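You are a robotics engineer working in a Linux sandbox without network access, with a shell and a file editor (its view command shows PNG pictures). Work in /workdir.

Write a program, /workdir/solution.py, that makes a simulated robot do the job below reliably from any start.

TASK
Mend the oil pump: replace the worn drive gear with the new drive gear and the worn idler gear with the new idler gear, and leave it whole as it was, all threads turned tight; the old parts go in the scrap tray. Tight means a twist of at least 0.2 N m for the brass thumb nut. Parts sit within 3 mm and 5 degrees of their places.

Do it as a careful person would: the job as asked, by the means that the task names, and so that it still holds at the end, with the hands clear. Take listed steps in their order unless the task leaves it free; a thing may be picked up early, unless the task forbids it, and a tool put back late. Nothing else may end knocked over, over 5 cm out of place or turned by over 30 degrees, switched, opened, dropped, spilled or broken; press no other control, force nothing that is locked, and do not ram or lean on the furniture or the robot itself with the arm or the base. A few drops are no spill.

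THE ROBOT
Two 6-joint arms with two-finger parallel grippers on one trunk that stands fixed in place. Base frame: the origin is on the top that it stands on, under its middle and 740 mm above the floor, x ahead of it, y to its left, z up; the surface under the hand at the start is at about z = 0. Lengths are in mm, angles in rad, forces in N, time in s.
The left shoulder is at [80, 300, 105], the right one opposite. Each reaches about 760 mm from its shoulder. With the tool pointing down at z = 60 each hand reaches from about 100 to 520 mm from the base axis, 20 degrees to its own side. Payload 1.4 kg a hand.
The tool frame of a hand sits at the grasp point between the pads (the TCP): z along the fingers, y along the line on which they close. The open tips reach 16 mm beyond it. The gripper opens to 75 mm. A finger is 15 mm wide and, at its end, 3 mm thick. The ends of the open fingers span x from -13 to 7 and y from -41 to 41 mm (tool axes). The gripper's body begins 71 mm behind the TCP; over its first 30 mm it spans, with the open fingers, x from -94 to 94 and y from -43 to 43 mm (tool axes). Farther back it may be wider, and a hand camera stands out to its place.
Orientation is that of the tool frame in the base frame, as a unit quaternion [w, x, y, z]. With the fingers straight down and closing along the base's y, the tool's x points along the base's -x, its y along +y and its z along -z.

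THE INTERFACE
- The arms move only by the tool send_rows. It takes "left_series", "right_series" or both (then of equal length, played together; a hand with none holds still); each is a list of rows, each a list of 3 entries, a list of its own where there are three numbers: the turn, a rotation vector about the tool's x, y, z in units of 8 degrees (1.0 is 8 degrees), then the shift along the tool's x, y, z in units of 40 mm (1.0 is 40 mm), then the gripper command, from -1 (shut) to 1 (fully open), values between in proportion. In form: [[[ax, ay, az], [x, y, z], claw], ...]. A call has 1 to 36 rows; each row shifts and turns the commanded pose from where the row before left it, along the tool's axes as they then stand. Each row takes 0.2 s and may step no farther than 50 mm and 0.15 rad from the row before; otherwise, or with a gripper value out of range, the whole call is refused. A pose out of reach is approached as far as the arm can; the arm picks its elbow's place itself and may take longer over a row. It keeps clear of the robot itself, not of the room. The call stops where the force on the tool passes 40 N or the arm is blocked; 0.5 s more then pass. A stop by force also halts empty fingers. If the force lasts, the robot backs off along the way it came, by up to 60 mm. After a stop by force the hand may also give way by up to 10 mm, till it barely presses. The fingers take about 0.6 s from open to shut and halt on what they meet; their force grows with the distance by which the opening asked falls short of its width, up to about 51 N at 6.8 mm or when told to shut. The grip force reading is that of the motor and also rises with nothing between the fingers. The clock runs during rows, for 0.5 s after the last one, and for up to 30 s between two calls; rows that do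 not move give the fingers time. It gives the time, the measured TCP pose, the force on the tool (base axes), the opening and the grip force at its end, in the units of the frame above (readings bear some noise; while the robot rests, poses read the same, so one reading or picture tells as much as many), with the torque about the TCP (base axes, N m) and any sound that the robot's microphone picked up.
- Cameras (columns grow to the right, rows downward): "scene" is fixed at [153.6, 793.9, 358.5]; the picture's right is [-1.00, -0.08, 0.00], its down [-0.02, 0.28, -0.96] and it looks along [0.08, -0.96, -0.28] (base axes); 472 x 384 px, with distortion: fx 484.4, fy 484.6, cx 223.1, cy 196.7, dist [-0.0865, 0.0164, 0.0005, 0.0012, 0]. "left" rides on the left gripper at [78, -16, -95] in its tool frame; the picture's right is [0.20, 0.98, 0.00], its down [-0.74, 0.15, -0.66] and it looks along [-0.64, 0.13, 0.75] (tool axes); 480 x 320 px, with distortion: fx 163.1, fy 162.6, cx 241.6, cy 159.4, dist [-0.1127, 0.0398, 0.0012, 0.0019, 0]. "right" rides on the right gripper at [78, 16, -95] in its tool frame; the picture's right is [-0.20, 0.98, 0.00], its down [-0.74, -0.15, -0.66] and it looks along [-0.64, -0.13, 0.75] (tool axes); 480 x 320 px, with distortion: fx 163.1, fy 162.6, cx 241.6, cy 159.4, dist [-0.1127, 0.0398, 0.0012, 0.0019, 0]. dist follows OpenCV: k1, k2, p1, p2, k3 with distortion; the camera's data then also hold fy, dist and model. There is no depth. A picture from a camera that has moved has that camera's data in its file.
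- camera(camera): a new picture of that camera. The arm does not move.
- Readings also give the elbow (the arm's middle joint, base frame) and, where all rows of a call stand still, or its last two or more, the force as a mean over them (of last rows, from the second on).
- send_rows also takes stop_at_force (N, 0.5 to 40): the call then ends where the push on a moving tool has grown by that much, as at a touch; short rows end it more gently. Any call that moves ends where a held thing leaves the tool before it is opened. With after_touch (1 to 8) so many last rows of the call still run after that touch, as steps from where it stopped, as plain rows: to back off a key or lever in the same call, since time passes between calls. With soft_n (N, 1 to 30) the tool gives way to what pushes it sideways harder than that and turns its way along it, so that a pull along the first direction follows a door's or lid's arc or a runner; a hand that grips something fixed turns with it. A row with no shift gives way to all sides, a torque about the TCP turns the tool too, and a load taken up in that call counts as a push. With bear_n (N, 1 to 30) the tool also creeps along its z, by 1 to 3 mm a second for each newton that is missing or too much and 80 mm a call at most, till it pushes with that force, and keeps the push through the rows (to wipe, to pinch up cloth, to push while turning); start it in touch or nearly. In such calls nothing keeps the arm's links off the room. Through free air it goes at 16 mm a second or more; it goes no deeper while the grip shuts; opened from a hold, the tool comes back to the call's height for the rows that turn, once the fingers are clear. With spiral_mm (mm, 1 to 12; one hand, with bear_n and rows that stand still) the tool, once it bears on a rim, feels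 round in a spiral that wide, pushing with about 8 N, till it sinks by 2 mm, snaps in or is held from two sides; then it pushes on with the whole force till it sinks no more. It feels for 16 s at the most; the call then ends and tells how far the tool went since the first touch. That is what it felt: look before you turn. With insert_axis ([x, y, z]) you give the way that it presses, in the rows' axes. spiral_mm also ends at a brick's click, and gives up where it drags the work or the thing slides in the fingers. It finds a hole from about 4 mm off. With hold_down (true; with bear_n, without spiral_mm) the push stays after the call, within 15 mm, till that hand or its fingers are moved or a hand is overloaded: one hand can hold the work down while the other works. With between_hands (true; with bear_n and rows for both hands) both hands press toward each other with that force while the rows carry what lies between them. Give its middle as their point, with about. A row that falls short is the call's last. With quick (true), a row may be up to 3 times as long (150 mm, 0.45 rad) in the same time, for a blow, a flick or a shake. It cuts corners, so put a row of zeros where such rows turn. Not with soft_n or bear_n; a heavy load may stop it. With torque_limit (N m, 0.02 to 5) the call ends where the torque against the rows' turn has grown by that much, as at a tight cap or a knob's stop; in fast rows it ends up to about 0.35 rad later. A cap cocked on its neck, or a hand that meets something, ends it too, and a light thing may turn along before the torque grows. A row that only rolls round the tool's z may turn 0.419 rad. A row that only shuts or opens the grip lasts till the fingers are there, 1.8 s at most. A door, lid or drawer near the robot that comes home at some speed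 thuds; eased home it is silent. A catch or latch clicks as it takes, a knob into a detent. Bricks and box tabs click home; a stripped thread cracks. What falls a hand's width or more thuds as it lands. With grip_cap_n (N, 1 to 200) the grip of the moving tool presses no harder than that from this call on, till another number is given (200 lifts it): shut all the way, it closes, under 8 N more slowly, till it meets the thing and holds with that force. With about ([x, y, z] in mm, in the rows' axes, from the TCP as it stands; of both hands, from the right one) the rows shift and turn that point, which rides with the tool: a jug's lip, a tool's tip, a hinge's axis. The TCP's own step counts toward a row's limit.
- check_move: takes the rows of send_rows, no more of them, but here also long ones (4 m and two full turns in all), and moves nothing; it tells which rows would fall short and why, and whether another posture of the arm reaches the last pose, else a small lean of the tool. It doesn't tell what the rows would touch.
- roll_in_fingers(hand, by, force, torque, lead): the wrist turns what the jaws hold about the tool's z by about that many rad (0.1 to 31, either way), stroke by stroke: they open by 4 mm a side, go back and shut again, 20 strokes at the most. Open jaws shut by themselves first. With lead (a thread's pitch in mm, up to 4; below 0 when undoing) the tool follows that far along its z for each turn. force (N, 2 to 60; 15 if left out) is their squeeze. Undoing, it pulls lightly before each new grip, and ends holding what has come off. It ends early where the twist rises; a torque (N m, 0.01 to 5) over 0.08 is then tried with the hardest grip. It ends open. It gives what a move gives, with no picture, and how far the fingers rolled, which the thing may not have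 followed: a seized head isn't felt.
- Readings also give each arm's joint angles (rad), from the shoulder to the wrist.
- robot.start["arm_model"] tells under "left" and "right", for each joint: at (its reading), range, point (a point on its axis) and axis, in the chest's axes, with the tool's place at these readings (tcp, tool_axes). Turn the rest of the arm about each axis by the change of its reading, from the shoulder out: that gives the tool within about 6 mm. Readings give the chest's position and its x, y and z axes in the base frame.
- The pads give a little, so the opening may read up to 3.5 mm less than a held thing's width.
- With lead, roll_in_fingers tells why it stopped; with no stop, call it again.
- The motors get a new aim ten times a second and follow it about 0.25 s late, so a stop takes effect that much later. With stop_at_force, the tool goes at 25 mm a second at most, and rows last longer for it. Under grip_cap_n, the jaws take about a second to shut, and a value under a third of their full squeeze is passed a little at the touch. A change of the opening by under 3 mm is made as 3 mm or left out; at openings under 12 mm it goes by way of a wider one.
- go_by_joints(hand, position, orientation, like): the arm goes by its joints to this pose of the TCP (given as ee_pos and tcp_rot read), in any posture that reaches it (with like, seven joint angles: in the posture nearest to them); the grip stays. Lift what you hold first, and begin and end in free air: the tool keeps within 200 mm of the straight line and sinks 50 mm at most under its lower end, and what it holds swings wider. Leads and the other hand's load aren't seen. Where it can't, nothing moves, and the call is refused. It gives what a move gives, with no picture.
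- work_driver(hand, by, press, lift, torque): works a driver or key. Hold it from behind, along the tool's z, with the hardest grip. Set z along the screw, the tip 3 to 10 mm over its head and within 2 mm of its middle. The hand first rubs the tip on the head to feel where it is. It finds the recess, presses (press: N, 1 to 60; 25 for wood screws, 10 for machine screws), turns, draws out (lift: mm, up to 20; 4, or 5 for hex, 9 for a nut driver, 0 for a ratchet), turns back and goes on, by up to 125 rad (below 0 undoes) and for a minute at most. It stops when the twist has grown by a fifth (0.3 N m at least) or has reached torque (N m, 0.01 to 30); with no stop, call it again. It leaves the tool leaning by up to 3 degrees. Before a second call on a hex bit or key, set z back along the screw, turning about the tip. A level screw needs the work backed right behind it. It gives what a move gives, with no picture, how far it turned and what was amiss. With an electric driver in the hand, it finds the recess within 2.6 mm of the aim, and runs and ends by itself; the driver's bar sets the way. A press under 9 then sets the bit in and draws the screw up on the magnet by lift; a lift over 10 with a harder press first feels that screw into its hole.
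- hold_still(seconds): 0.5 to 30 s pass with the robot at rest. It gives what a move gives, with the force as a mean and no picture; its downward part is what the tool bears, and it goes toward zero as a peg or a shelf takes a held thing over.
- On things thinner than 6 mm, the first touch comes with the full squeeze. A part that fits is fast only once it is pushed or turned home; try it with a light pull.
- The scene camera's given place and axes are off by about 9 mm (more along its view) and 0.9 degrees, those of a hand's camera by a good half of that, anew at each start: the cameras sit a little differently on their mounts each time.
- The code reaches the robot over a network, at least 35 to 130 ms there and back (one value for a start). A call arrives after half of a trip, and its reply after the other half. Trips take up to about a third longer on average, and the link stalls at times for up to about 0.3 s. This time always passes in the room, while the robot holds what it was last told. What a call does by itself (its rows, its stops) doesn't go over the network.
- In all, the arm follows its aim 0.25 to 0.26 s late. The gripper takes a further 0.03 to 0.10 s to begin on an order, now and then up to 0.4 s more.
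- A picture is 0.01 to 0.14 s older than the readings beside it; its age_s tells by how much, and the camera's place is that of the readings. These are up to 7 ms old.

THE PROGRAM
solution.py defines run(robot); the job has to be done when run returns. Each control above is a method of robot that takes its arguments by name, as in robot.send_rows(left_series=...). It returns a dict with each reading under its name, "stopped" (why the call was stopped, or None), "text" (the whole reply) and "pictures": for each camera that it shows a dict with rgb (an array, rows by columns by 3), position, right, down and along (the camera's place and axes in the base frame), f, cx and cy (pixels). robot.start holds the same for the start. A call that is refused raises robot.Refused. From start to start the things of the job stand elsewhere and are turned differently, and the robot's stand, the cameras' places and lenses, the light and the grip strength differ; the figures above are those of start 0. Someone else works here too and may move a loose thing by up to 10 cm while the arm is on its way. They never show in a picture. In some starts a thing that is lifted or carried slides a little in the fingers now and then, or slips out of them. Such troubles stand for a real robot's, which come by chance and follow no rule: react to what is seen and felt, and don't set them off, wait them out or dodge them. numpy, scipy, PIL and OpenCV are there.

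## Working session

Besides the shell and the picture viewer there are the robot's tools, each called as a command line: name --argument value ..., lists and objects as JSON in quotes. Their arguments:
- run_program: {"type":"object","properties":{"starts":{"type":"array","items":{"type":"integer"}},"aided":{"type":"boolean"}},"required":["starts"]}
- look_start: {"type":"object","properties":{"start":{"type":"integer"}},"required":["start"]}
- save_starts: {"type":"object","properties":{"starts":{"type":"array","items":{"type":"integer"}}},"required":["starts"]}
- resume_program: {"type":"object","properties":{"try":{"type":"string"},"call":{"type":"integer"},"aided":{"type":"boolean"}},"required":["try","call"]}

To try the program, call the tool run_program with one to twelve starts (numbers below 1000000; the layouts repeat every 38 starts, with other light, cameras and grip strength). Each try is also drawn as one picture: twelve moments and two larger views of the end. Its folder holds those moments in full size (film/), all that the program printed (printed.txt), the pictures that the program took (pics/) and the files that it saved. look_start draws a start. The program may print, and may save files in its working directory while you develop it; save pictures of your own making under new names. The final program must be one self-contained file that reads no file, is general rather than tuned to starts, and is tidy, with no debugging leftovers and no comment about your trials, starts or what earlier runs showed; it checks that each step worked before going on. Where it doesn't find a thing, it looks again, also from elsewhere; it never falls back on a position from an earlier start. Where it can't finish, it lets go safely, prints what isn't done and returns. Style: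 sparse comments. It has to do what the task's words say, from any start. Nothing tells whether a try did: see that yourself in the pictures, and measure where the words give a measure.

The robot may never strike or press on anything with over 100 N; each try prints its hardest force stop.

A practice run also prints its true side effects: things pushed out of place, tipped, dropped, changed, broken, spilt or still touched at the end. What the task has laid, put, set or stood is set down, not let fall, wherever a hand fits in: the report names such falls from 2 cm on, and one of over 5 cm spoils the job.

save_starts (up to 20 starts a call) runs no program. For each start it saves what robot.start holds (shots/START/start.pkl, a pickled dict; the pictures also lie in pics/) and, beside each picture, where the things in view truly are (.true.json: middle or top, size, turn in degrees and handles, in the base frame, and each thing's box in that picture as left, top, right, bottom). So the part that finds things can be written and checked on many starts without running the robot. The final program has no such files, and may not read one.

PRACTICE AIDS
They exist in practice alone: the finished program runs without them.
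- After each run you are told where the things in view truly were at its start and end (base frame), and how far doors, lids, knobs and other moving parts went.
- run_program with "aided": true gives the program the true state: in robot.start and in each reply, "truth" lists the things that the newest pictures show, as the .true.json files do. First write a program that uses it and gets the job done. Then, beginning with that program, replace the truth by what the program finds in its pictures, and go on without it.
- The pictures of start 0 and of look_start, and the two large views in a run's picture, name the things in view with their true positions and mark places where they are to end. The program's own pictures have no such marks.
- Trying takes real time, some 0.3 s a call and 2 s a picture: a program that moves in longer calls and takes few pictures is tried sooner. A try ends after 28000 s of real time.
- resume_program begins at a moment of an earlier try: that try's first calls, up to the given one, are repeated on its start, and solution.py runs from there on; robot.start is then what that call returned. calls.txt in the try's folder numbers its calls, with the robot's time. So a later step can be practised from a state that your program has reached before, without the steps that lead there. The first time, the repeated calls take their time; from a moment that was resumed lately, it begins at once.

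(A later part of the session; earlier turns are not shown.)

```bash
cd /workdir; uniq -c runs/054_start1041/printed.txt | cut -c1-150; cat /tmp/r4.py; tail -45 runs/054_start1041/calls.txt | awk '{printf "%s:%s ",$1,$4}'
```

```text
      1 Trying to fit the new drive gear: the new drive gear slipped out
      1 Trying to fit the new idler gear: the new idler gear slipped out
     19 Trying to fit the new idler gear: no free way for the right hand
     20 Trying to clear the hands: no free way for the right hand
      1 Not done: fit the new idler gear; put the cover on; screw a thumb nut tight; screw a thumb nut tight; see that the pump is whole
import sys;sys.path.insert(0,'/workdir/tools')
from replay import *
j=Job(Fake(sys.argv[1]));lo,hi=int(sys.argv[2]),int(sys.argv[3])
for i,(n,side,_,_) in enumerate(j.robot.pics):
    if lo<=n<=hi:
        a=j.arms[SIDES.index(side)];s=shot_of(a,i);t=a.chain.pose(a.q)
        print(n,side[0],t[:3,3].round(0),'z',t[:3,2].round(2),'y',t[:3,1].round(2),'q',a.q.round(2))
514:send_rows 515:send_rows 516:send_rows 517:send_rows 518:send_rows 519:send_rows 520:send_rows 521:send_rows 522:send_rows 523:send_rows 524:send_rows 525:send_rows 526:send_rows 527:send_rows 528:send_rows 529:send_rows 530:send_rows 531:send_rows 532:send_rows 533:send_rows 534:send_rows 535:send_rows 536:send_rows 537:send_rows 538:send_rows 539:send_rows 540:send_rows 541:send_rows 542:send_rows 543:send_rows 544:send_rows 545:send_rows 546:send_rows 547:send_rows 548:send_rows 549:send_rows 550:send_rows 551:send_rows 552:send_rows 553:send_rows 554:send_rows 555:send_rows 556:send_rows 557:send_rows 558:send_rows 
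```

save_starts --starts '[1037,1041]'

```text
shots/1037: start.pkl, pics/000_scene.true.json, pics/000_right.true.json, pics/000_left.true.json
shots/1041: start.pkl, pics/000_scene.true.json, pics/000_right.true.json, pics/000_left.true.json
```

View /workdir/runs/054_start1041/film.png

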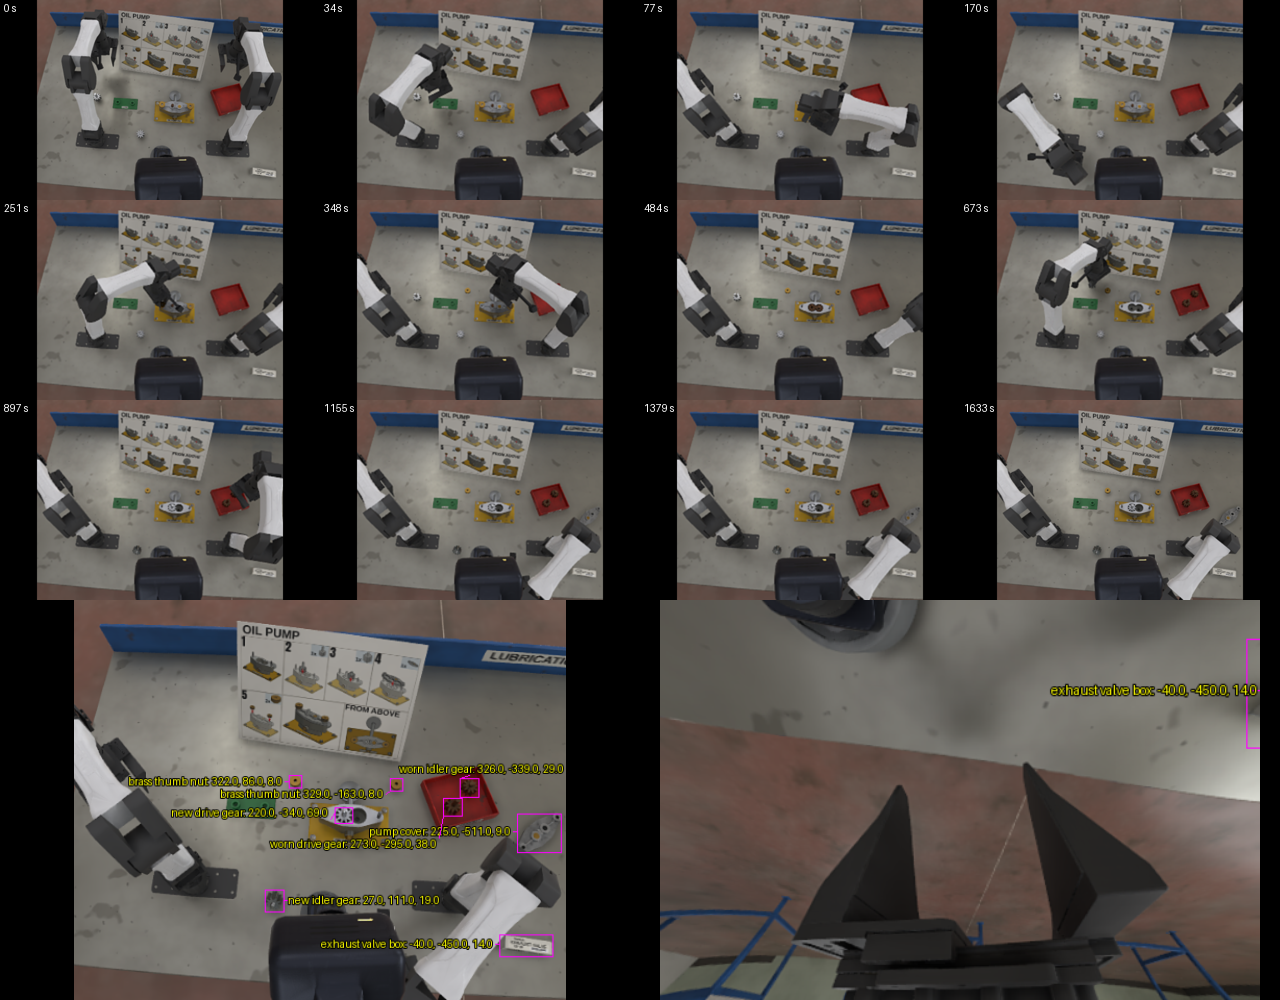

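```bash
cd /workdir; python3 /tmp/r4.py 054_start1041 440 560 | tail -12; awk 'NR>=455 && NR<=485{printf "%s:%s:%s ",$1,$2,$4}' runs/054_start1041/calls.txt; echo; python3 /tmp/r4.py 054_start1037 560 930 | cut -c1-130 | tail -32
```

```text
452 l [204. 229. 115.] z [ 0.07 -0.27 -0.96] y [1.   0.07 0.05] q [ 0.46 -0.53  2.23  1.25  1.36 -1.02]
456 l [155. 171. 116.] z [ 0.27 -0.02 -0.96] y [-0.12  0.99 -0.05] q [ 0.92 -0.53  2.23  1.25  1.78  1.02]
459 l [224. 208. 113.] z [ 0.04 -0.02 -1.  ] y [-0.78  0.62 -0.05] q [ 0.29 -0.33  2.14  1.28  1.56  1.19]
464 l [281.  26. 115.] z [-0.03 -0.28 -0.96] y [ 0.97 -0.23  0.04] q [ 0.89  0.21  1.61  1.11  1.37 -0.89]
467 l [293.  -1. 113.] z [ 0.02 -0.04 -1.  ] y [-0.56  0.83 -0.04] q [0.79 0.4  1.39 1.31 1.56 1.39]
470 l [209.  69. 130.] z [ 0.13 -0.21 -0.97] y [ 0.84  0.54 -0.  ] q [ 1.   -0.06  1.85  1.1   1.57 -0.01]
474 r [ 141. -171.  114.] z [-0.16 -0.06 -0.99] y [-0.07  1.   -0.05] q [ 0.76 -0.21  2.09  1.41  1.5   0.68]
477 r [ 100. -170.  110.] z [-0.05 -0.08 -1.  ] y [-0.45  0.89 -0.05] q [ 1.08 -0.31  2.16  1.38  1.56  0.61]
482 r [  62. -179.  111.] z [ 0.02 -0.09 -1.  ] y [-0.62 -0.78  0.05] q [ 1.79 -0.38  2.21  1.41  1.57 -0.68]
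485 r [  40. -142.  108.] z [-0.21  0.02 -0.98] y [-0.52 -0.85  0.09] q [ 1.7  -0.37  2.18  1.29  1.37 -0.88]
489 r [ -24. -154.  110.] z [ 0.14  0.14 -0.98] y [-0.83  0.56 -0.04] q [ 2.06 -0.38  2.17  1.29  1.76  1.07]
493 r [ -55. -135.  111.] z [ 0.16 -0.02 -0.99] y [ 0.25 -0.97  0.06] q [ 2.43 -0.07  1.99  1.37  1.66 -0.96]
455:1123.3:send_rows 456:1124.4:send_rows 457:1155.2:send_rows 458:1156.4:send_rows 459:1187.1:send_rows 460:1188.3:send_rows 461:1219.0:send_rows 462:1220.2:send_rows 463:1251.0:send_rows 464:1252.1:send_rows 465:1282.9:send_rows 466:1284.0:send_rows 467:1315.0:send_rows 468:1316.1:send_rows 469:1346.9:send_rows 470:1348.0:send_rows 471:1378.8:send_rows 472:1380.0:send_rows 473:1410.7:send_rows 474:1411.9:send_rows 475:1442.7:send_rows 476:1443.8:send_rows 477:1474.6:send_rows 478:1475.8:send_rows 479:1506.5:send_rows 480:1507.7:send_rows 481:1538.5:send_rows 482:1539.6:send_rows 483:1541.5:send_rows 484:1542.6:send_rows 485:1543.4:send_rows 
580 l [  76. -163.   72.] z [-0.01 -0.32 -0.95] y [ 0.75  0.62 -0.22] q [1.47 0.59 1.27 0.95 1.53 0.62]
588 r [  94. -170.   72.] z [-0.29 -0.28 -0.92] y [ 0.46  0.8  -0.39] q [ 0.91 -0.14  2.27  1.42  1.51  1.45]
606 r [  91. -171.   75.] z [-0.14 -0.13 -0.98] y [-0.73 -0.66  0.2 ] q [ 1.43 -0.27  2.28  1.29  1.45 -0.88]
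619 l [  92. -159.   77.] z [-0.34 -0.25 -0.9 ] y [ 0.53  0.74 -0.41] q [1.3  0.73 1.1  1.14 1.16 0.68]
633 l [  59. -161.   69.] z [ 0.24 -0.52 -0.82] y [ 0.88 -0.23  0.41] q [ 1.71  0.44  1.6   0.57  1.89 -0.3 ]
646 r [  96. -158.   77.] z [-0.05 -0.44 -0.9 ] y [-0.5  -0.77  0.4 ] q [ 1.55  0.04  2.11  1.45  1.53 -1.06]
657 l [  79. -164.   77.] z [-0.01 -0.35 -0.94] y [ 0.76  0.6  -0.24] q [1.46 0.57 1.29 0.93 1.52 0.6 ]
670 r [ 106. -173.   70.] z [-0.51 -0.13 -0.85] y [-0.48 -0.78  0.41] q [ 1.06 -0.11  2.22  1.44  1.18 -1.54]
682 r [ 103. -166.   69.] z [-0.51 -0.14 -0.85] y [-0.46 -0.79  0.41] q [ 1.09 -0.09  2.21  1.43  1.17 -1.52]
697 r [  62. -150.  153.] z [ 0.04 -0.   -1.  ] y [-0.75 -0.66 -0.03] q [ 1.75 -0.32  1.99  1.48  1.61 -0.54]
701 r [ 104. -162.  152.] z [ 0.03 -0.02 -1.  ] y [-0.64  0.77 -0.03] q [ 1.16 -0.32  1.99  1.49  1.61  0.48]
704 r [ 133. -137.  153.] z [-0.05 -0.08 -1.  ] y [-0.64  0.77 -0.03] q [ 1.05 -0.11  1.84  1.51  1.57  0.36]
707 r [  84. -151.  152.] z [ 0.04 -0.02 -1.  ] y [-1.    0.07 -0.04] q [ 1.46 -0.27  1.96  1.48  1.61 -0.04]
711 r [  61. -159.  115.] z [ 0.05 -0.01 -1.  ] y [-0.46 -0.89 -0.01] q [ 1.85 -0.39  2.19  1.37  1.62 -0.81]
716 r [ 112. -174.  114.] z [ 0.03 -0.02 -1.  ] y [-0.25  0.97 -0.02] q [ 1.   -0.41  2.19  1.37  1.6   0.74]
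720 r [  95. -173.  117.] z [ 0.05 -0.01 -1.  ] y [-0.07 -1.    0.  ] q [ 1.7  -0.55  2.26  1.44  1.62 -1.37]
727 r [  94. -166.   71.] z [-0.17 -0.15 -0.97] y [-0.75 -0.62  0.23] q [ 1.39 -0.22  2.26  1.28  1.43 -0.88]
740 r [  90. -152.   65.] z [-0.12 -0.46 -0.88] y [ 0.53  0.72 -0.45] q [ 1.16 -0.01  2.17  1.47  1.64  1.78]
743 r [  86. -163.   51.] z [-0.13 -0.47 -0.87] y [ 0.54  0.7  -0.46] q [ 1.16 -0.02  2.24  1.43  1.64  1.79]
813 r [  81. -165.   33.] z [-0.13 -0.44 -0.89] y [ 0.56  0.71 -0.43] q [ 1.17 -0.04  2.33  1.33  1.62  1.81]
868 r [  80. -164.   33.] z [-0.13 -0.44 -0.89] y [ 0.56  0.71 -0.43] q [ 1.17 -0.04  2.33  1.33  1.62  1.81]
924 r [  81. -164.   33.] z [-0.13 -0.44 -0.89] y [ 0.56  0.71 -0.43] q [ 1.17 -0.04  2.32  1.33  1.62  1.81]
```

```bash
cd /workdir; python3 /tmp/r4.py 054_start1037 60 330 | cut -c1-60 | tr '\n' ';' | sed 's/ z \[[^;]*;/;/g; s/  */ /g'; python3 /tmp/r4.py 054_start1037 520 590 | cut -c1-60
```

```text
60 r [ 239. -335. 139.];64 r [ 367. -117. 115.];68 r [ 401. -157. 112.];72 r [ 407. -178. 110.];77 l [372. 96. 112.];81 l [373. 41. 112.];85 l [427. 120. 110.];88 l [384. 243. 113.];92 l [423. 284. 112.];95 l [405. 190. 114.];100 r [321. -85. 154.];103 r [323. -92. 132.];106 r [324. -91. 110.];154 r [326. -90. 140.];156 r [ 206. -119. 59.];162 r [ 208. -120. 62.];166 r [ 321. -215. 155.];169 r [ 319. -215. 132.];171 r [ 321. -214. 108.];217 r [ 324. -214. 146.];225 r [ 259. -162. 152.];228 r [ 256. -105. 151.];232 r [ 241. -144. 153.];235 r [231. -90. 152.];238 r [ 295. -157. 152.];241 r [ 317. -163. 151.];246 r [ 56. -159. 115.];250 r [ 106. -173. 112.];255 r [ 86. -185. 116.];260 r [ 326. -153. 136.];263 r [ 324. -151. 115.];265 r [ 326. -150. 90.];268 r [ 326. -150. 124.];271 r [130. -58. 57.];277 r [132. -55. 63.];280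 r [ 326. -136. 136.];283 r [ 324. -136. 114.];285 r [ 324. -134. 91.];288 r [ 326. -133. 133.];291 r [ 249. -349. 130.];293 r [ 245. -347. 85.];299 r [ 245. -347. 97.];302 r [ 317. -167. 132.];305 r [ 320. -167. 112.];307 r [ 321. -168. 87.];310 r [ 320. -167. 128.];312 r [ 270. -414. 131.];315 r [ 275. -415. 89.];321 r [ 273. -412. 96.];325 l [399. 234. 95.];328 l [405. 236. 74.];526 l [  87. -157.   70.] z [-0.33 -0.23 -0.92] y [ 0.52  0.
539 l [  60. -161.   68.] z [ 0.23 -0.51 -0.83] y [ 0.9  -0.
554 r [  81. -158.   70.] z [ 0.22 -0.44 -0.87] y [ 0.43  0.
580 l [  76. -163.   72.] z [-0.01 -0.32 -0.95] y [ 0.75  0.
588 r [  94. -170.   72.] z [-0.29 -0.28 -0.92] y [ 0.46  0.
```

View /workdir/runs/054_start1037/film.png

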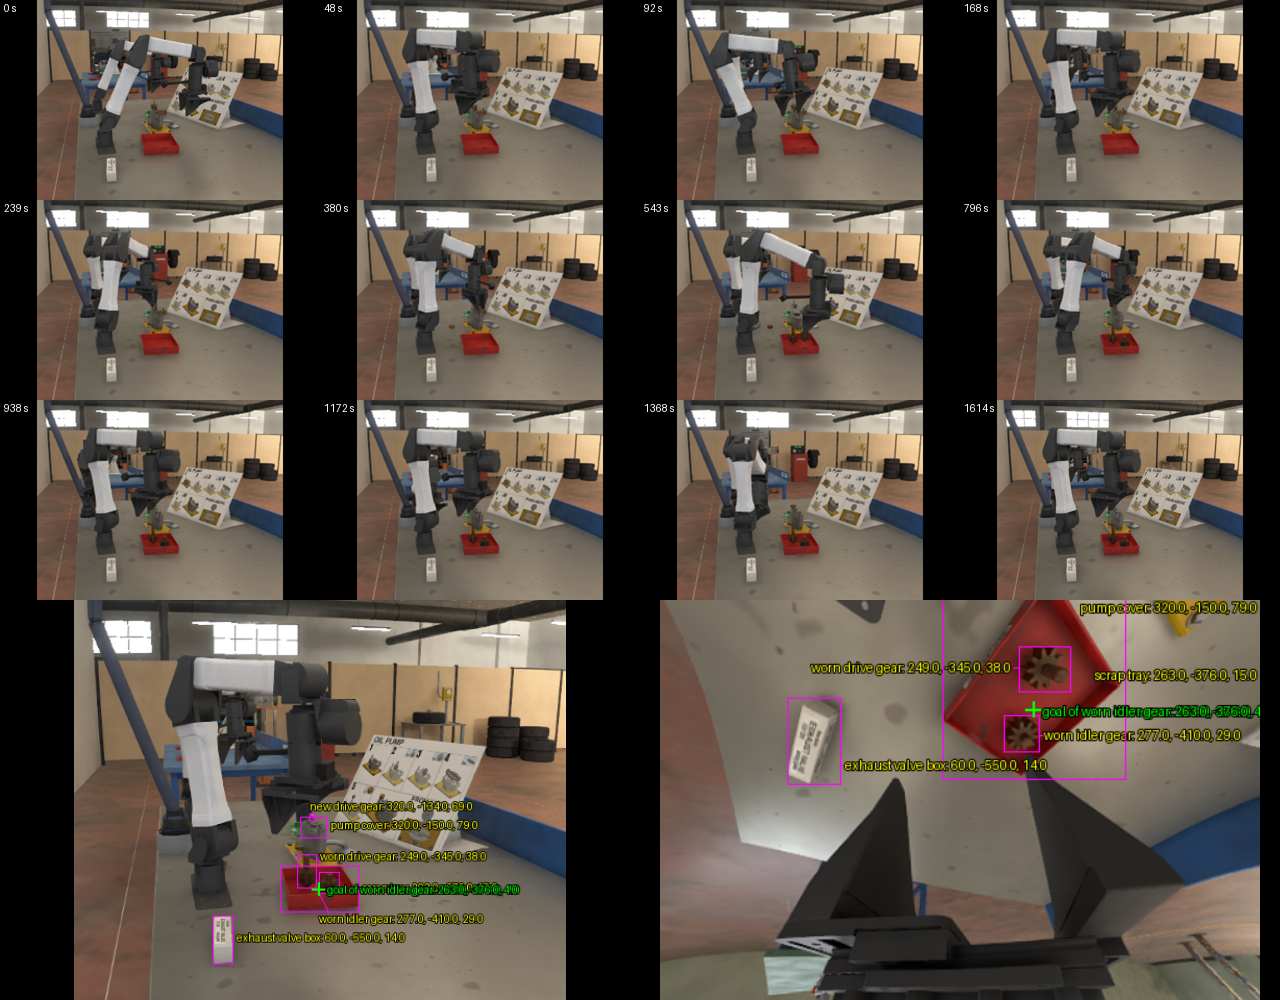

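```bash
cd /workdir && ls && wc -l src/*.py solution.py && cmp solution.py exp/final_053.py && echo same
```

```text
cases
exp
pics
runs
shots
solution.py
src
src_034
start0
tools
view
   112 src/a_geometry.py
   222 src/b_vision.py
   188 src/c_shapes.py
   346 src/d_arm.py
   173 src/e_parts.py
   272 src/f_search.py
   218 src/g_shop.py
   178 src/h_finding.py
   203 src/i_handling.py
   384 src/j_job.py
  2296 solution.py
  4592 total
same
```

```bash
cd /workdir && cat src/g_shop.py
```

```text
# ---------------------------------------------------------------- the workplace, and moving about in it

VANTAGES = [(215, 305, -60), (230, 300, 0), (230, 245, 55), (230, 170, 100), (190, 110, 150), (260, 90, 25)]
# ways across: the reach that the hand is drawn in to (None: by way of home), and whether it is set straight
WAYS = [(np.inf, False), (320, False), (240, False), (None, False), (400, True), (320, True), (240, True)]


class Workplace:
    """Knows where things are, and takes the hands from place to place without touching them."""

    def __init__(self, robot):
        self.robot = robot
        self.arms = [Arm(robot, side) for side in SIDES]
        self.survey, self.fixtures = None, list(POLE)
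        self.plain = self.busy = None
        self.tray = Thing("scrap tray", "tray", red)
        self.things, self.active = [self.tray], None
        self.leeway = 0.0  # grows where a thing is hard to get at: narrows the fingers' play and the robot's margin

    def held_by(self, arm):
        return next((thing for thing in self.things if thing.anchor is arm), None)

    def shapes(self, *but):
        """Everything that is known, as (shape, pose)."""
        loose = [shape for thing in self.things if thing not in but and not thing.lost for shape in thing.shapes]
        return self.fixtures + loose + (placed(PUMP, self.survey.pose) if self.survey and "pump" not in but else [])

    def other(self, arm):
        return self.arms[1 - self.arms.index(arm)]

    def room(self, arm, q, balls, shapes):
        """The least distance from balls that ride on the tool to shapes, the bench and the robot itself."""
        true, read = carried(arm.pose_at(q), balls), carried(arm.chain.pose(q), balls)
        least = min((true[:, 2] - true[:, 3]).min(), clearance(true, shapes))
        other = self.other(arm)
        for body, near in ((arm.links(q - arm.errors, 3) + [0, 0, 0, 14], read[balls[:, 3] < 40]),
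                           (np.vstack([other.links(self.home(other)) + [0, 0, 0, 25], STAND]), read[balls[:, 3] > 4])):
            least = min(least, (cdist(near[:, :3], body[:, :3]) - near[:, 3:] - body[:, 3]).min() + self.leeway)
        return least

    def cost(self, arm, poses, opening, shapes):
        """How awkward tool poses are for an arm; endless where it can't take them or would touch something."""
        costs, q = [], None
        for pose in poses:
            q = arm.solve(pose, q)
            miss = gap(arm.pose_at(q), pose)
            if norm(miss[:3]) > 1.5 or norm(miss[3:]) > 0.015 or q[2] < 0.5:
                return np.inf
            room = self.room(arm, q, hand_balls(opening), shapes)
            if room < 1:
                return np.inf
            spare, reach = np.abs(q - arm.chain.limits).min(), arm.reach(pose[:3, 3]) / 400
            costs.append(12 / (room + 3) + 0.04 / spare + 0.1 * q[5] ** 2 + max(reach ** 2, reach ** 5))
        return np.mean(costs)

    @lru_cache
    def home(self, arm):
        outward = np.sign(arm.chain.foot[1]) * rad(45)
        return arm.solve(pointing(arm.chain.foot + spin(outward) @ [180, 0, 170], outward))

    def use(self, arm):
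        """Sends the other arm out of this one's way."""
        if self.active is not None and self.active is not arm:
            self.cross(self.active, self.home(self.active))
        self.active = arm

    def travel(self, arm, goal):
        end = arm.solve(goal)
        if norm(gap(arm.pose_at(end), goal) / np.repeat([25, 0.6], 3)) > 1:
            raise Trouble(f"out of the {arm.side} arm's reach")
        self.use(arm)
        self.cross(arm, end)

    def cross(self, arm, end):
        """Goes up, across and down to joint readings, high enough to clear things that may have been moved."""
        held = self.held_by(arm)
        balls, shapes = hand_balls(round(arm.width)), self.shapes(held)
        if held:
            balls = np.vstack([balls, carried(held.local, held.dots)])

        def shunted(q, floor, reach=np.inf, straight=False):
            if reach is None:
                return np.r_[self.home(arm)[:5], q[5]]
            pose = arm.pose_at(q)
            if straight:
                pose, q = pointing(pose[:3, 3], arm.bearing(pose[:3, 3])), None
            out = (pose[:3, 3] - arm.chain.foot) * [1, 1, 0]
            by = UP * max(floor - carried(pose, balls)[:, 2].min(), 0) - unit(out) * max(norm(out) - reach, 0)
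            return arm.solve(shifted(pose, by), q)

        def route(floor, *way):
            corners = [shunted(arm.q, floor), *(shunted(q, floor, *way) for q in (arm.q, end)), shunted(end, floor)]
            path = [q for a, b in zip(corners, corners[1:]) for q in arm.sweep(a, b, 15)]
            return min(self.room(arm, q, balls, shapes) for q in path), corners

        step = gap(arm.pose, arm.pose_at(end))
        floors = ([0] if norm(step[:2]) < 30 and norm(step[3:]) < 0.3 else []) + [85, 105, 125, 145]
        best = -np.inf, None
        for way, floor in itertools.product(WAYS, floors):
            best = max(best, route(floor, *way), key=by_score)
            if best[0] > 15:
                break
        room, corners = best
        if room < np.clip(self.room(arm, arm.q, balls, shapes) - 2, -12, 0):
            raise Trouble("no free way for the " + arm.side + " hand")
        legs = [arm.sweep(a, b, 40) for a, b in zip(corners, corners[1:]) if np.abs(a - b).max() > 0.002]
        path = sum(legs, corners[:1])
        if held:
            path = self.lowered(arm, path, end, balls, shapes)
        path = arm.line(arm.q, path[0], 25) + path + path[-1:] + arm.line(path[-1], end, 25)
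        self.must(arm, arm.follow(path, learn=True))

    def lowered(self, arm, path, end, balls, shapes):
        """The same way across, as low as there is room for, so that what slips out doesn't fall far."""
        loose = [thing for thing in self.things if thing.anchor not in (arm, self.survey)]
        poses, drops, order = [arm.pose_at(q) for q in path], np.zeros(len(path)), np.arange(len(path))
        for i, pose in enumerate(poses):
            tops = [thing.top for thing in loose if norm((thing.place - pose[:3, 3])[:2]) < 140]
            for drop in np.arange(10, carried(pose, balls)[:, 2].min() - max([28, *tops]) - 14, 10):
                if self.room(arm, arm.solve(shifted(pose, -drop * UP), path[i]), balls, shapes) < 22:
                    break
                drops[i] = drop
        for i, q in ((0, arm.q), (-1, end)):
            drops[i] = min(drops[i], poses[i][2, 3] - arm.pose_at(q)[2, 3])
        drops = (drops + 24 * np.abs(order - order[:, None])).min(1)
        return [arm.solve(shifted(pose, -drop * UP), q) for pose, drop, q in zip(poses, drops, path)]

    def must(self, arm, done):
        """Goes on only if a move was done and what the hand held is still in it."""
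        thing, why = self.held_by(arm), arm.reply["stopped"]
        if thing and why:
            arm.grip(0.0)
        if thing and arm.width < thing.hold.width - 6:
            thing.lose()
            arm.load = 0.0
            raise Trouble(f"the {thing.name} slipped out")
        if not done:
            raise Trouble(f"the {arm.side} arm was stopped: {why or 'out of reach'}")

    def shoot(self, arm):
        """A shot that also knows where the robot hides the bench."""
        shot = arm.look()
        balls = [carried(each.pose, hand_balls(round(each.width))) for each in self.arms]
        shot.free = shot.uncovered(np.vstack(balls + [each.links(each.q) for each in self.arms]))
        return shot

    def look_round(self, aside=0.0):
        """Shots of the whole bench by both hands."""
        shots = []
        for arm in self.arms:
            self.use(arm)
            side = np.sign(arm.chain.foot[1])
            arm.grip(OPEN)
            for x, y, heading in VANTAGES:
                with suppress(Trouble):
                    self.travel(arm, pointing([x, side * y, 160], -side * (rad(heading) - aside), -0.1))
                    shots.append(self.shoot(arm))
        return shots

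    def screened(self, points, camera):
        """The share of the points that the pump hides from a camera."""
        return hidden(points, camera[:3, 3], HOUSING, self.survey.pose).mean()

    def look_at(self, point, count, height=110, aside=0.0):
        """Shots from several sides of what rests at a point."""
        options, shapes, height = [], self.shapes(), max(height, point[2] + 80)
        stands = [(-70, 0, -0.1), (-30, 0, 0), (10, 0, 0), (30, 25, 0), (50, 0, 0.25), (110, 15, 0.2), (170, 25, 0.2)]
        for arm, (back, z, lean), turn in itertools.product(self.arms, stands, np.arange(-1.6, 1.7, 0.4)):
            heading = arm.bearing(point) + turn + aside / 2
            pose = pointing(point * [1, 1, 0] + spin(heading) @ [-back, 0, height + z], heading, lean)
            cost = self.cost(arm, [pose, shifted(pose, -12 * UP)], OPEN, shapes)
            if cost < np.inf:
                camera, round_it = pose @ arm.mount, point + np.c_[disc(16)[::6], np.full(8, 22)]
                sight = camera[:3, 3] - point
                cost += norm(sight) / 60 + 4 * self.screened(round_it, camera) + 6 * max(unit(sight)[2] - 0.8, 0)
                options.append([cost + 0.3 * (arm is not self.active), arm, unit(sight), pose])
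        shots = []
        while options and len(shots) < count:
            _, arm, sight, pose = options.pop(np.argmin([option[0] for option in options]))
            with suppress(Trouble):
                self.travel(arm, pose)
                arm.grip(OPEN)
                shots.append(self.shoot(arm))
            for option in options:
                option[0] += 3 * max(1 - norm(option[2] - sight) / 0.6, 0) + 2 * (option[1] is not arm)
        return shots

    def known(self, shapes):
        """The bench's cells under the robot and these shapes."""
        bases = (np.abs(BENCH[..., 0] - 60) < 50) & (np.abs(np.abs(BENCH[..., 1]) - 300) < 115)
        return bases | footprint(shapes, 5)

    def deck(self):
        """The bench's cells under the pump's housing."""
        return footprint(placed(COVER, self.survey.pose), 6)

    def levels(self):
        """The height of what a thing would rest on at each cell."""
        tray = footprint([] if self.tray.lost else self.tray.shapes)
        covered = any(thing.kind == "cover" and thing.anchor is self.survey for thing in self.things)
        plate = footprint(placed(PUMP[:1], self.survey.pose))
        return np.select([self.deck(), plate, tray], [DECK + 14 * covered, 8, 4])

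    def on_pump(self, thing):
        """Whether a thing is on the pump's housing or hard by it."""
        return (footprint(thing.shapes, 8) & self.deck()).any()

    def spots(self, thing, arms):
        """Free places on the bench for a thing that suit these arms, best first."""
        space = room_round(~self.plain | self.known(self.shapes(thing)))
        radius = 50 if thing.kind == "cover" else 18
        reach = np.array([arm.reach(BENCH) for arm in arms])
        score = (space - radius).clip(None, 45) - 0.13 * apart(self.survey.pose[:3, 3])
        score -= 0.4 * (np.abs(reach - 275) - 40).clip(0).sum(0) + 0.6 * (130 - BENCH[..., 0]).clip(0)
        score -= 1000 * (space < min(radius + 12, 40))
        return [BENCH[cell] for cell in peaks(score, 8, 30) if score[cell] > -500], space
```

```bash
cd /workdir && cat src/i_handling.py
```

```text
# ---------------------------------------------------------------- taking and putting

LEANS = (0.0, 0.2, 0.4)
ANY_LEAN = (0.0, 0.3, -0.3, 0.6, -0.6, 0.7, 0.8, -0.8)


def turned_to(held, tilt):
    """The axes of a held thing once the tool leans from straight down just so far that the thing has this tilt."""
    axes = DOWN @ held[:3, :3]
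    return rot(unit(np.cross(axes[:, 2], UP) + [0, 1e-6, 0]) * (tilt_of(axes) - tilt)) @ axes


def cheapest(options):
    """The pair (cost, choice) of least cost; the choice is None if all are endless."""
    return min([(np.inf, None), *options], key=by_score)


class Handling(Finding):
    """Takes loose things up and sets them down."""

    def grasp_cost(self, thing, pose, grasp, backs=(3, 22)):
        tool = thing.tool(grasp, pose)
        if clearance(carried(tool, hand_balls(grasp.hold.width + 4)), placed(thing.parts, pose)) < 0:
            return np.inf
        tools = [shifted(thing.tool(grasp, pose, back), max(-thing.floor(pose), 0) * UP) for back in backs]
        cost = self.cost(grasp.arm, tools, grasp.hold.opening, self.shapes(thing))
        if cost < np.inf:
            cost += 5 * self.screened(apply(pose, thing.cloud[::4]), tool @ grasp.arm.mount)
        return cost + abs(grasp.lean) + 2 * abs(grasp.roll) + 0.4 * grasp.rise

    def grasps(self, thing, pose, arms, leans, hold, dodges=((0, 0),)):
        """The ways (cost, grasp) to take a thing at a pose, best first."""
        found = []
        for way in itertools.product(arms, thing.turns(pose), leans):
            best = np.inf, None
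            for grasp in (Grasp(*way, hold, *dodge) for dodge in dodges):
                if best[0] > 3 + abs(grasp.lean):
                    best = cheapest([best, (self.grasp_cost(thing, pose, grasp) + thing.setback(grasp, pose), grasp)])
            found.append(best)
        return sorted((pair for pair in found if pair[1]), key=by_score)

    def choose(self, thing, leans, hold, after):
        """The grasp that suits best, with after(arm, the thing's pose in the tool) as the cost of what follows."""
        best, tried = (np.inf, None), set()
        hold = hold._replace(opening=hold.opening - (hold.opening - hold.width) * self.leeway / 26)
        dodges = list(itertools.product((0, 0.35, -0.35, 0.7, -0.7) if thing.lies(thing.pose) else [0],
                                        (0, 4, 7) if thing.tilted else [0]))
        for cost, grasp in self.grasps(thing, thing.pose, self.arms, leans, hold, dodges):
            sort = grasp.arm, grasp.lean, grasp.turn * (len(thing.turns(thing.pose)) == 2)
            if sort not in tried and cost < best[0] - 0.5:
                tried.add(sort)
                best = cheapest([best, (cost + after(grasp.arm, inv(thing.tool(grasp)) @ thing.pose), grasp)])
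        return best[1]

    def close_on(self, thing, grasp):
        """Brings the open fingers round a thing, looking on the way, and shuts them."""
        arm = grasp.arm
        thing.failed.append((arm, thing.tool(grasp)))
        self.travel(arm, thing.tool(grasp, back=45))
        arm.grip(grasp.hold.opening)
        self.sight(arm, thing, 8)
        if self.grasp_cost(thing, thing.pose, grasp, [7]) == np.inf:
            raise Trouble(f"the {thing.name} needs another grasp")
        arm.relax()
        self.must(arm, arm.move(thing.tool(grasp, back=24), 8))
        self.sight(arm, thing, 4)
        for slack in np.array([1, 1.3, 1.8]) * (1.5 if thing.tilted else 1):
            arm.settle(thing.tool(grasp), (1.5 if thing.anchor is self.survey else 1.2) * slack, PINCH)
            self.sight(arm, thing, 2)
            if (np.abs(apply(inv(arm.pose) @ thing.tool(grasp), PINCH) - PINCH) < np.array([2, 3, 2.5]) * slack).all():
                break
        else:
            raise Trouble(f"cannot bring the fingers round the {thing.name}")
        self.must(arm, arm.grip(0.0))
        if abs(arm.width - grasp.hold.width + 0.5) > 3.5:
            self.miss(thing, f"the fingers did not close on the {thing.name}")
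        thing.hold, thing.failed = grasp.hold, []

    def lift(self, arm, thing, height):
        """Lifts the thing that the fingers have closed on."""
        arm.origin, anchor, held = arm.pose, thing.anchor, inv(arm.pose) @ thing.pose
        held[1, 3] -= apply(held, thing.hold.height * UP)[1]
        thing.set(arm.pose @ held, arm)
        arm.load, thing.misses = thing.weight, []
        done = arm.move(shifted(arm.pose, height * UP), 5)
        self.must(arm, True)
        if not done or anchor is self.survey and arm.pose[2, 3] - arm.origin[2, 3] < height - 9:
            self.let_go(arm, anchor, 30)
            raise Trouble(f"the {thing.name} is stuck")
        self.sight_held(arm.look())

    def take(self, thing, grasp):
        height = max(36, DECK + 8 - thing.floor(thing.pose)) if self.on_pump(thing) else 36 + 6 * thing.tilted
        self.close_on(thing, grasp)
        self.lift(grasp.arm, thing, height)
        return grasp.arm

    def fetch(self, thing, after, leans=LEANS, any_way_up=False):
        """Takes a thing up with a grasp that suits what follows. If there is none, rights it or hands it over."""
        @lru_cache
        def suits(arm, turn):
            tools = [thing.tool(Grasp(arm, turn, lean, thing.holds[0]), np.eye(4)) for lean in leans]
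            return any(after(arm, inv(tool)) < np.inf for tool in tools)

        for _ in range(7):
            if thing.lost:
                self.find(thing)
            if thing.tilted:
                grasp = any_way_up and self.choose(thing, ANY_LEAN[:5], thing.holds[-1], after)
            else:
                grasp = self.choose(thing, leans, thing.holds[0], after)
            if grasp:
                return self.take(thing, grasp)
            self.improve(thing, lambda arm, turn: suits(arm, turn * (thing.kind == "cover")), leans)
        raise Trouble(f"cannot get the {thing.name} ready")

    def improve(self, thing, suits=lambda arm, turn: True, leans=LEANS):
        """Moves a thing to where it is better for a grasp that suits: more upright, or else turned, or nearer."""
        takers = [arm for arm in self.arms if suits(arm, 0.0) or suits(arm, np.pi)]
        plans = [(LEANS, 0.0, takers), (ANY_LEAN, 0.0, self.arms)]
        if thing.tilted:
            plans = [(ANY_LEAN, stage, arms) for stage in rad(thing.stages)
                     for arms in ([takers, self.arms] if len(takers) == 1 and stage < 0.5 else [self.arms])]
        for first, stage, arms in plans:
            def then(pose):
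                if stage < 0.5:
                    pose = upright(pose[:3, 3] * [1, 1, 0], yaw_of(pose))
                ways = self.grasps(thing, pose, arms, leans[:2] if stage < 0.5 else (0.7,), thing.holds[0])
                costs = [cost for cost, grasp in ways if arms is self.arms or suits(grasp.arm, grasp.turn)]
                return costs[0] if costs else np.inf if stage < 0.5 else 20

            def placing(arm, held):
                return self.placing(thing, arm, held, stage, [arm] + [each for each in arms if arm not in arms], then)

            grasp = self.choose(thing, first, thing.holds[-1 if stage else 0], lambda arm, held: placing(arm, held)[0])
            if grasp:
                arm = self.take(thing, grasp)
                return self.put(arm, placing(arm, thing.local)[1])
        thing.failed, self.leeway = [], min(self.leeway + 7, 14)
        self.miss(thing, f"cannot reach the {thing.name}")

    def placing(self, thing, arm, held, tilt, arms, then=lambda pose: 0.0):
        """The cost and the pose of the best way to set a held thing down on the bench at a tilt."""
        axes = turned_to(held, tilt)
        tool = thing.resting(np.zeros(3), axes) @ inv(held)
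        if (carried(tool, hand_balls(OPEN)) @ [0, 0, 1, -1]).min() < 0:
            return np.inf, None
        (spots, space), shapes, best = self.spots(thing, arms), self.shapes(thing), (np.inf, None)
        opening = min(thing.holds[-1].opening + 12, OPEN)
        for rank, spot in enumerate(spots):
            options = []
            for turn in np.arange(-1.8, 1.9, 0.45):
                yaw = arm.bearing(spot) + turn + np.pi / 2 - np.arctan2(*tool[1::-1, 1])
                pose = thing.resting(spot, spin(yaw) @ axes)
                cells = ((apply(pose, thing.cloud) - BENCH[0, 0])[:, :2] / CELL).round().astype(int)
                free = space[tuple(cells.clip(0, np.array(space.shape) - 1).T)].min()
                tools = [shifted(pose @ inv(held), z * UP) for z in (1, 30)]
                if free > 6:
                    options.append((self.cost(arm, tools, opening, shapes) + 20 / free + 0.2 * rank, pose))
            for cost, pose in sorted(options, key=by_score)[:4]:
                if cost < best[0] - 1:
                    best = cheapest([best, (cost + then(pose), pose)])
            if best[0] < np.inf and rank >= 2:
                break
        return best

    def park(self, arm):
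        """Sets the held thing down on the bench, upright if the grasp allows, or else back where it was."""
        thing = self.held_by(arm)
        poses = (self.placing(thing, arm, thing.local, tilt, [arm])[1] for tilt in rad(thing.stages))
        self.put(arm, next((pose for pose in poses if pose is not None), arm.origin @ thing.local))

    def put(self, arm, pose, anchor=None):
        """Sets the held thing down at a pose, feeling for what it is to stand on."""
        thing = self.held_by(arm)
        if pose is None:
            raise Trouble(f"no place to set the {thing.name} down")

        def tool(rise):
            return shifted(pose @ inv(thing.local), rise * UP)

        self.plain &= apart(pose[:3, 3]) > 6
        self.travel(arm, tool(36))
        self.sight_held(arm.look())
        self.must(arm, arm.move(tool(10), 8))
        for depth in (8, 14, 20, 26):
            self.must(arm, arm.press([tool(-depth)], 3))
            if thing.pose[2, 3] - pose[2, 3] + depth > 5:
                break
        self.let_go(arm, anchor, 40)
        if not thing.tilted:
            self.sight(arm, thing, 4)
        elif anchor is None:
            thing.lose()

    def let_go(self, arm, anchor, rise):
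        thing, arm.load = self.held_by(arm), 0.0
        arm.relax()
        thing.set(thing.pose, anchor)
        arm.grip(min(thing.hold.opening + 12 * (anchor is None), OPEN))
        self.must(arm, arm.move(shifted(arm.pose, rise * UP), 6))
```

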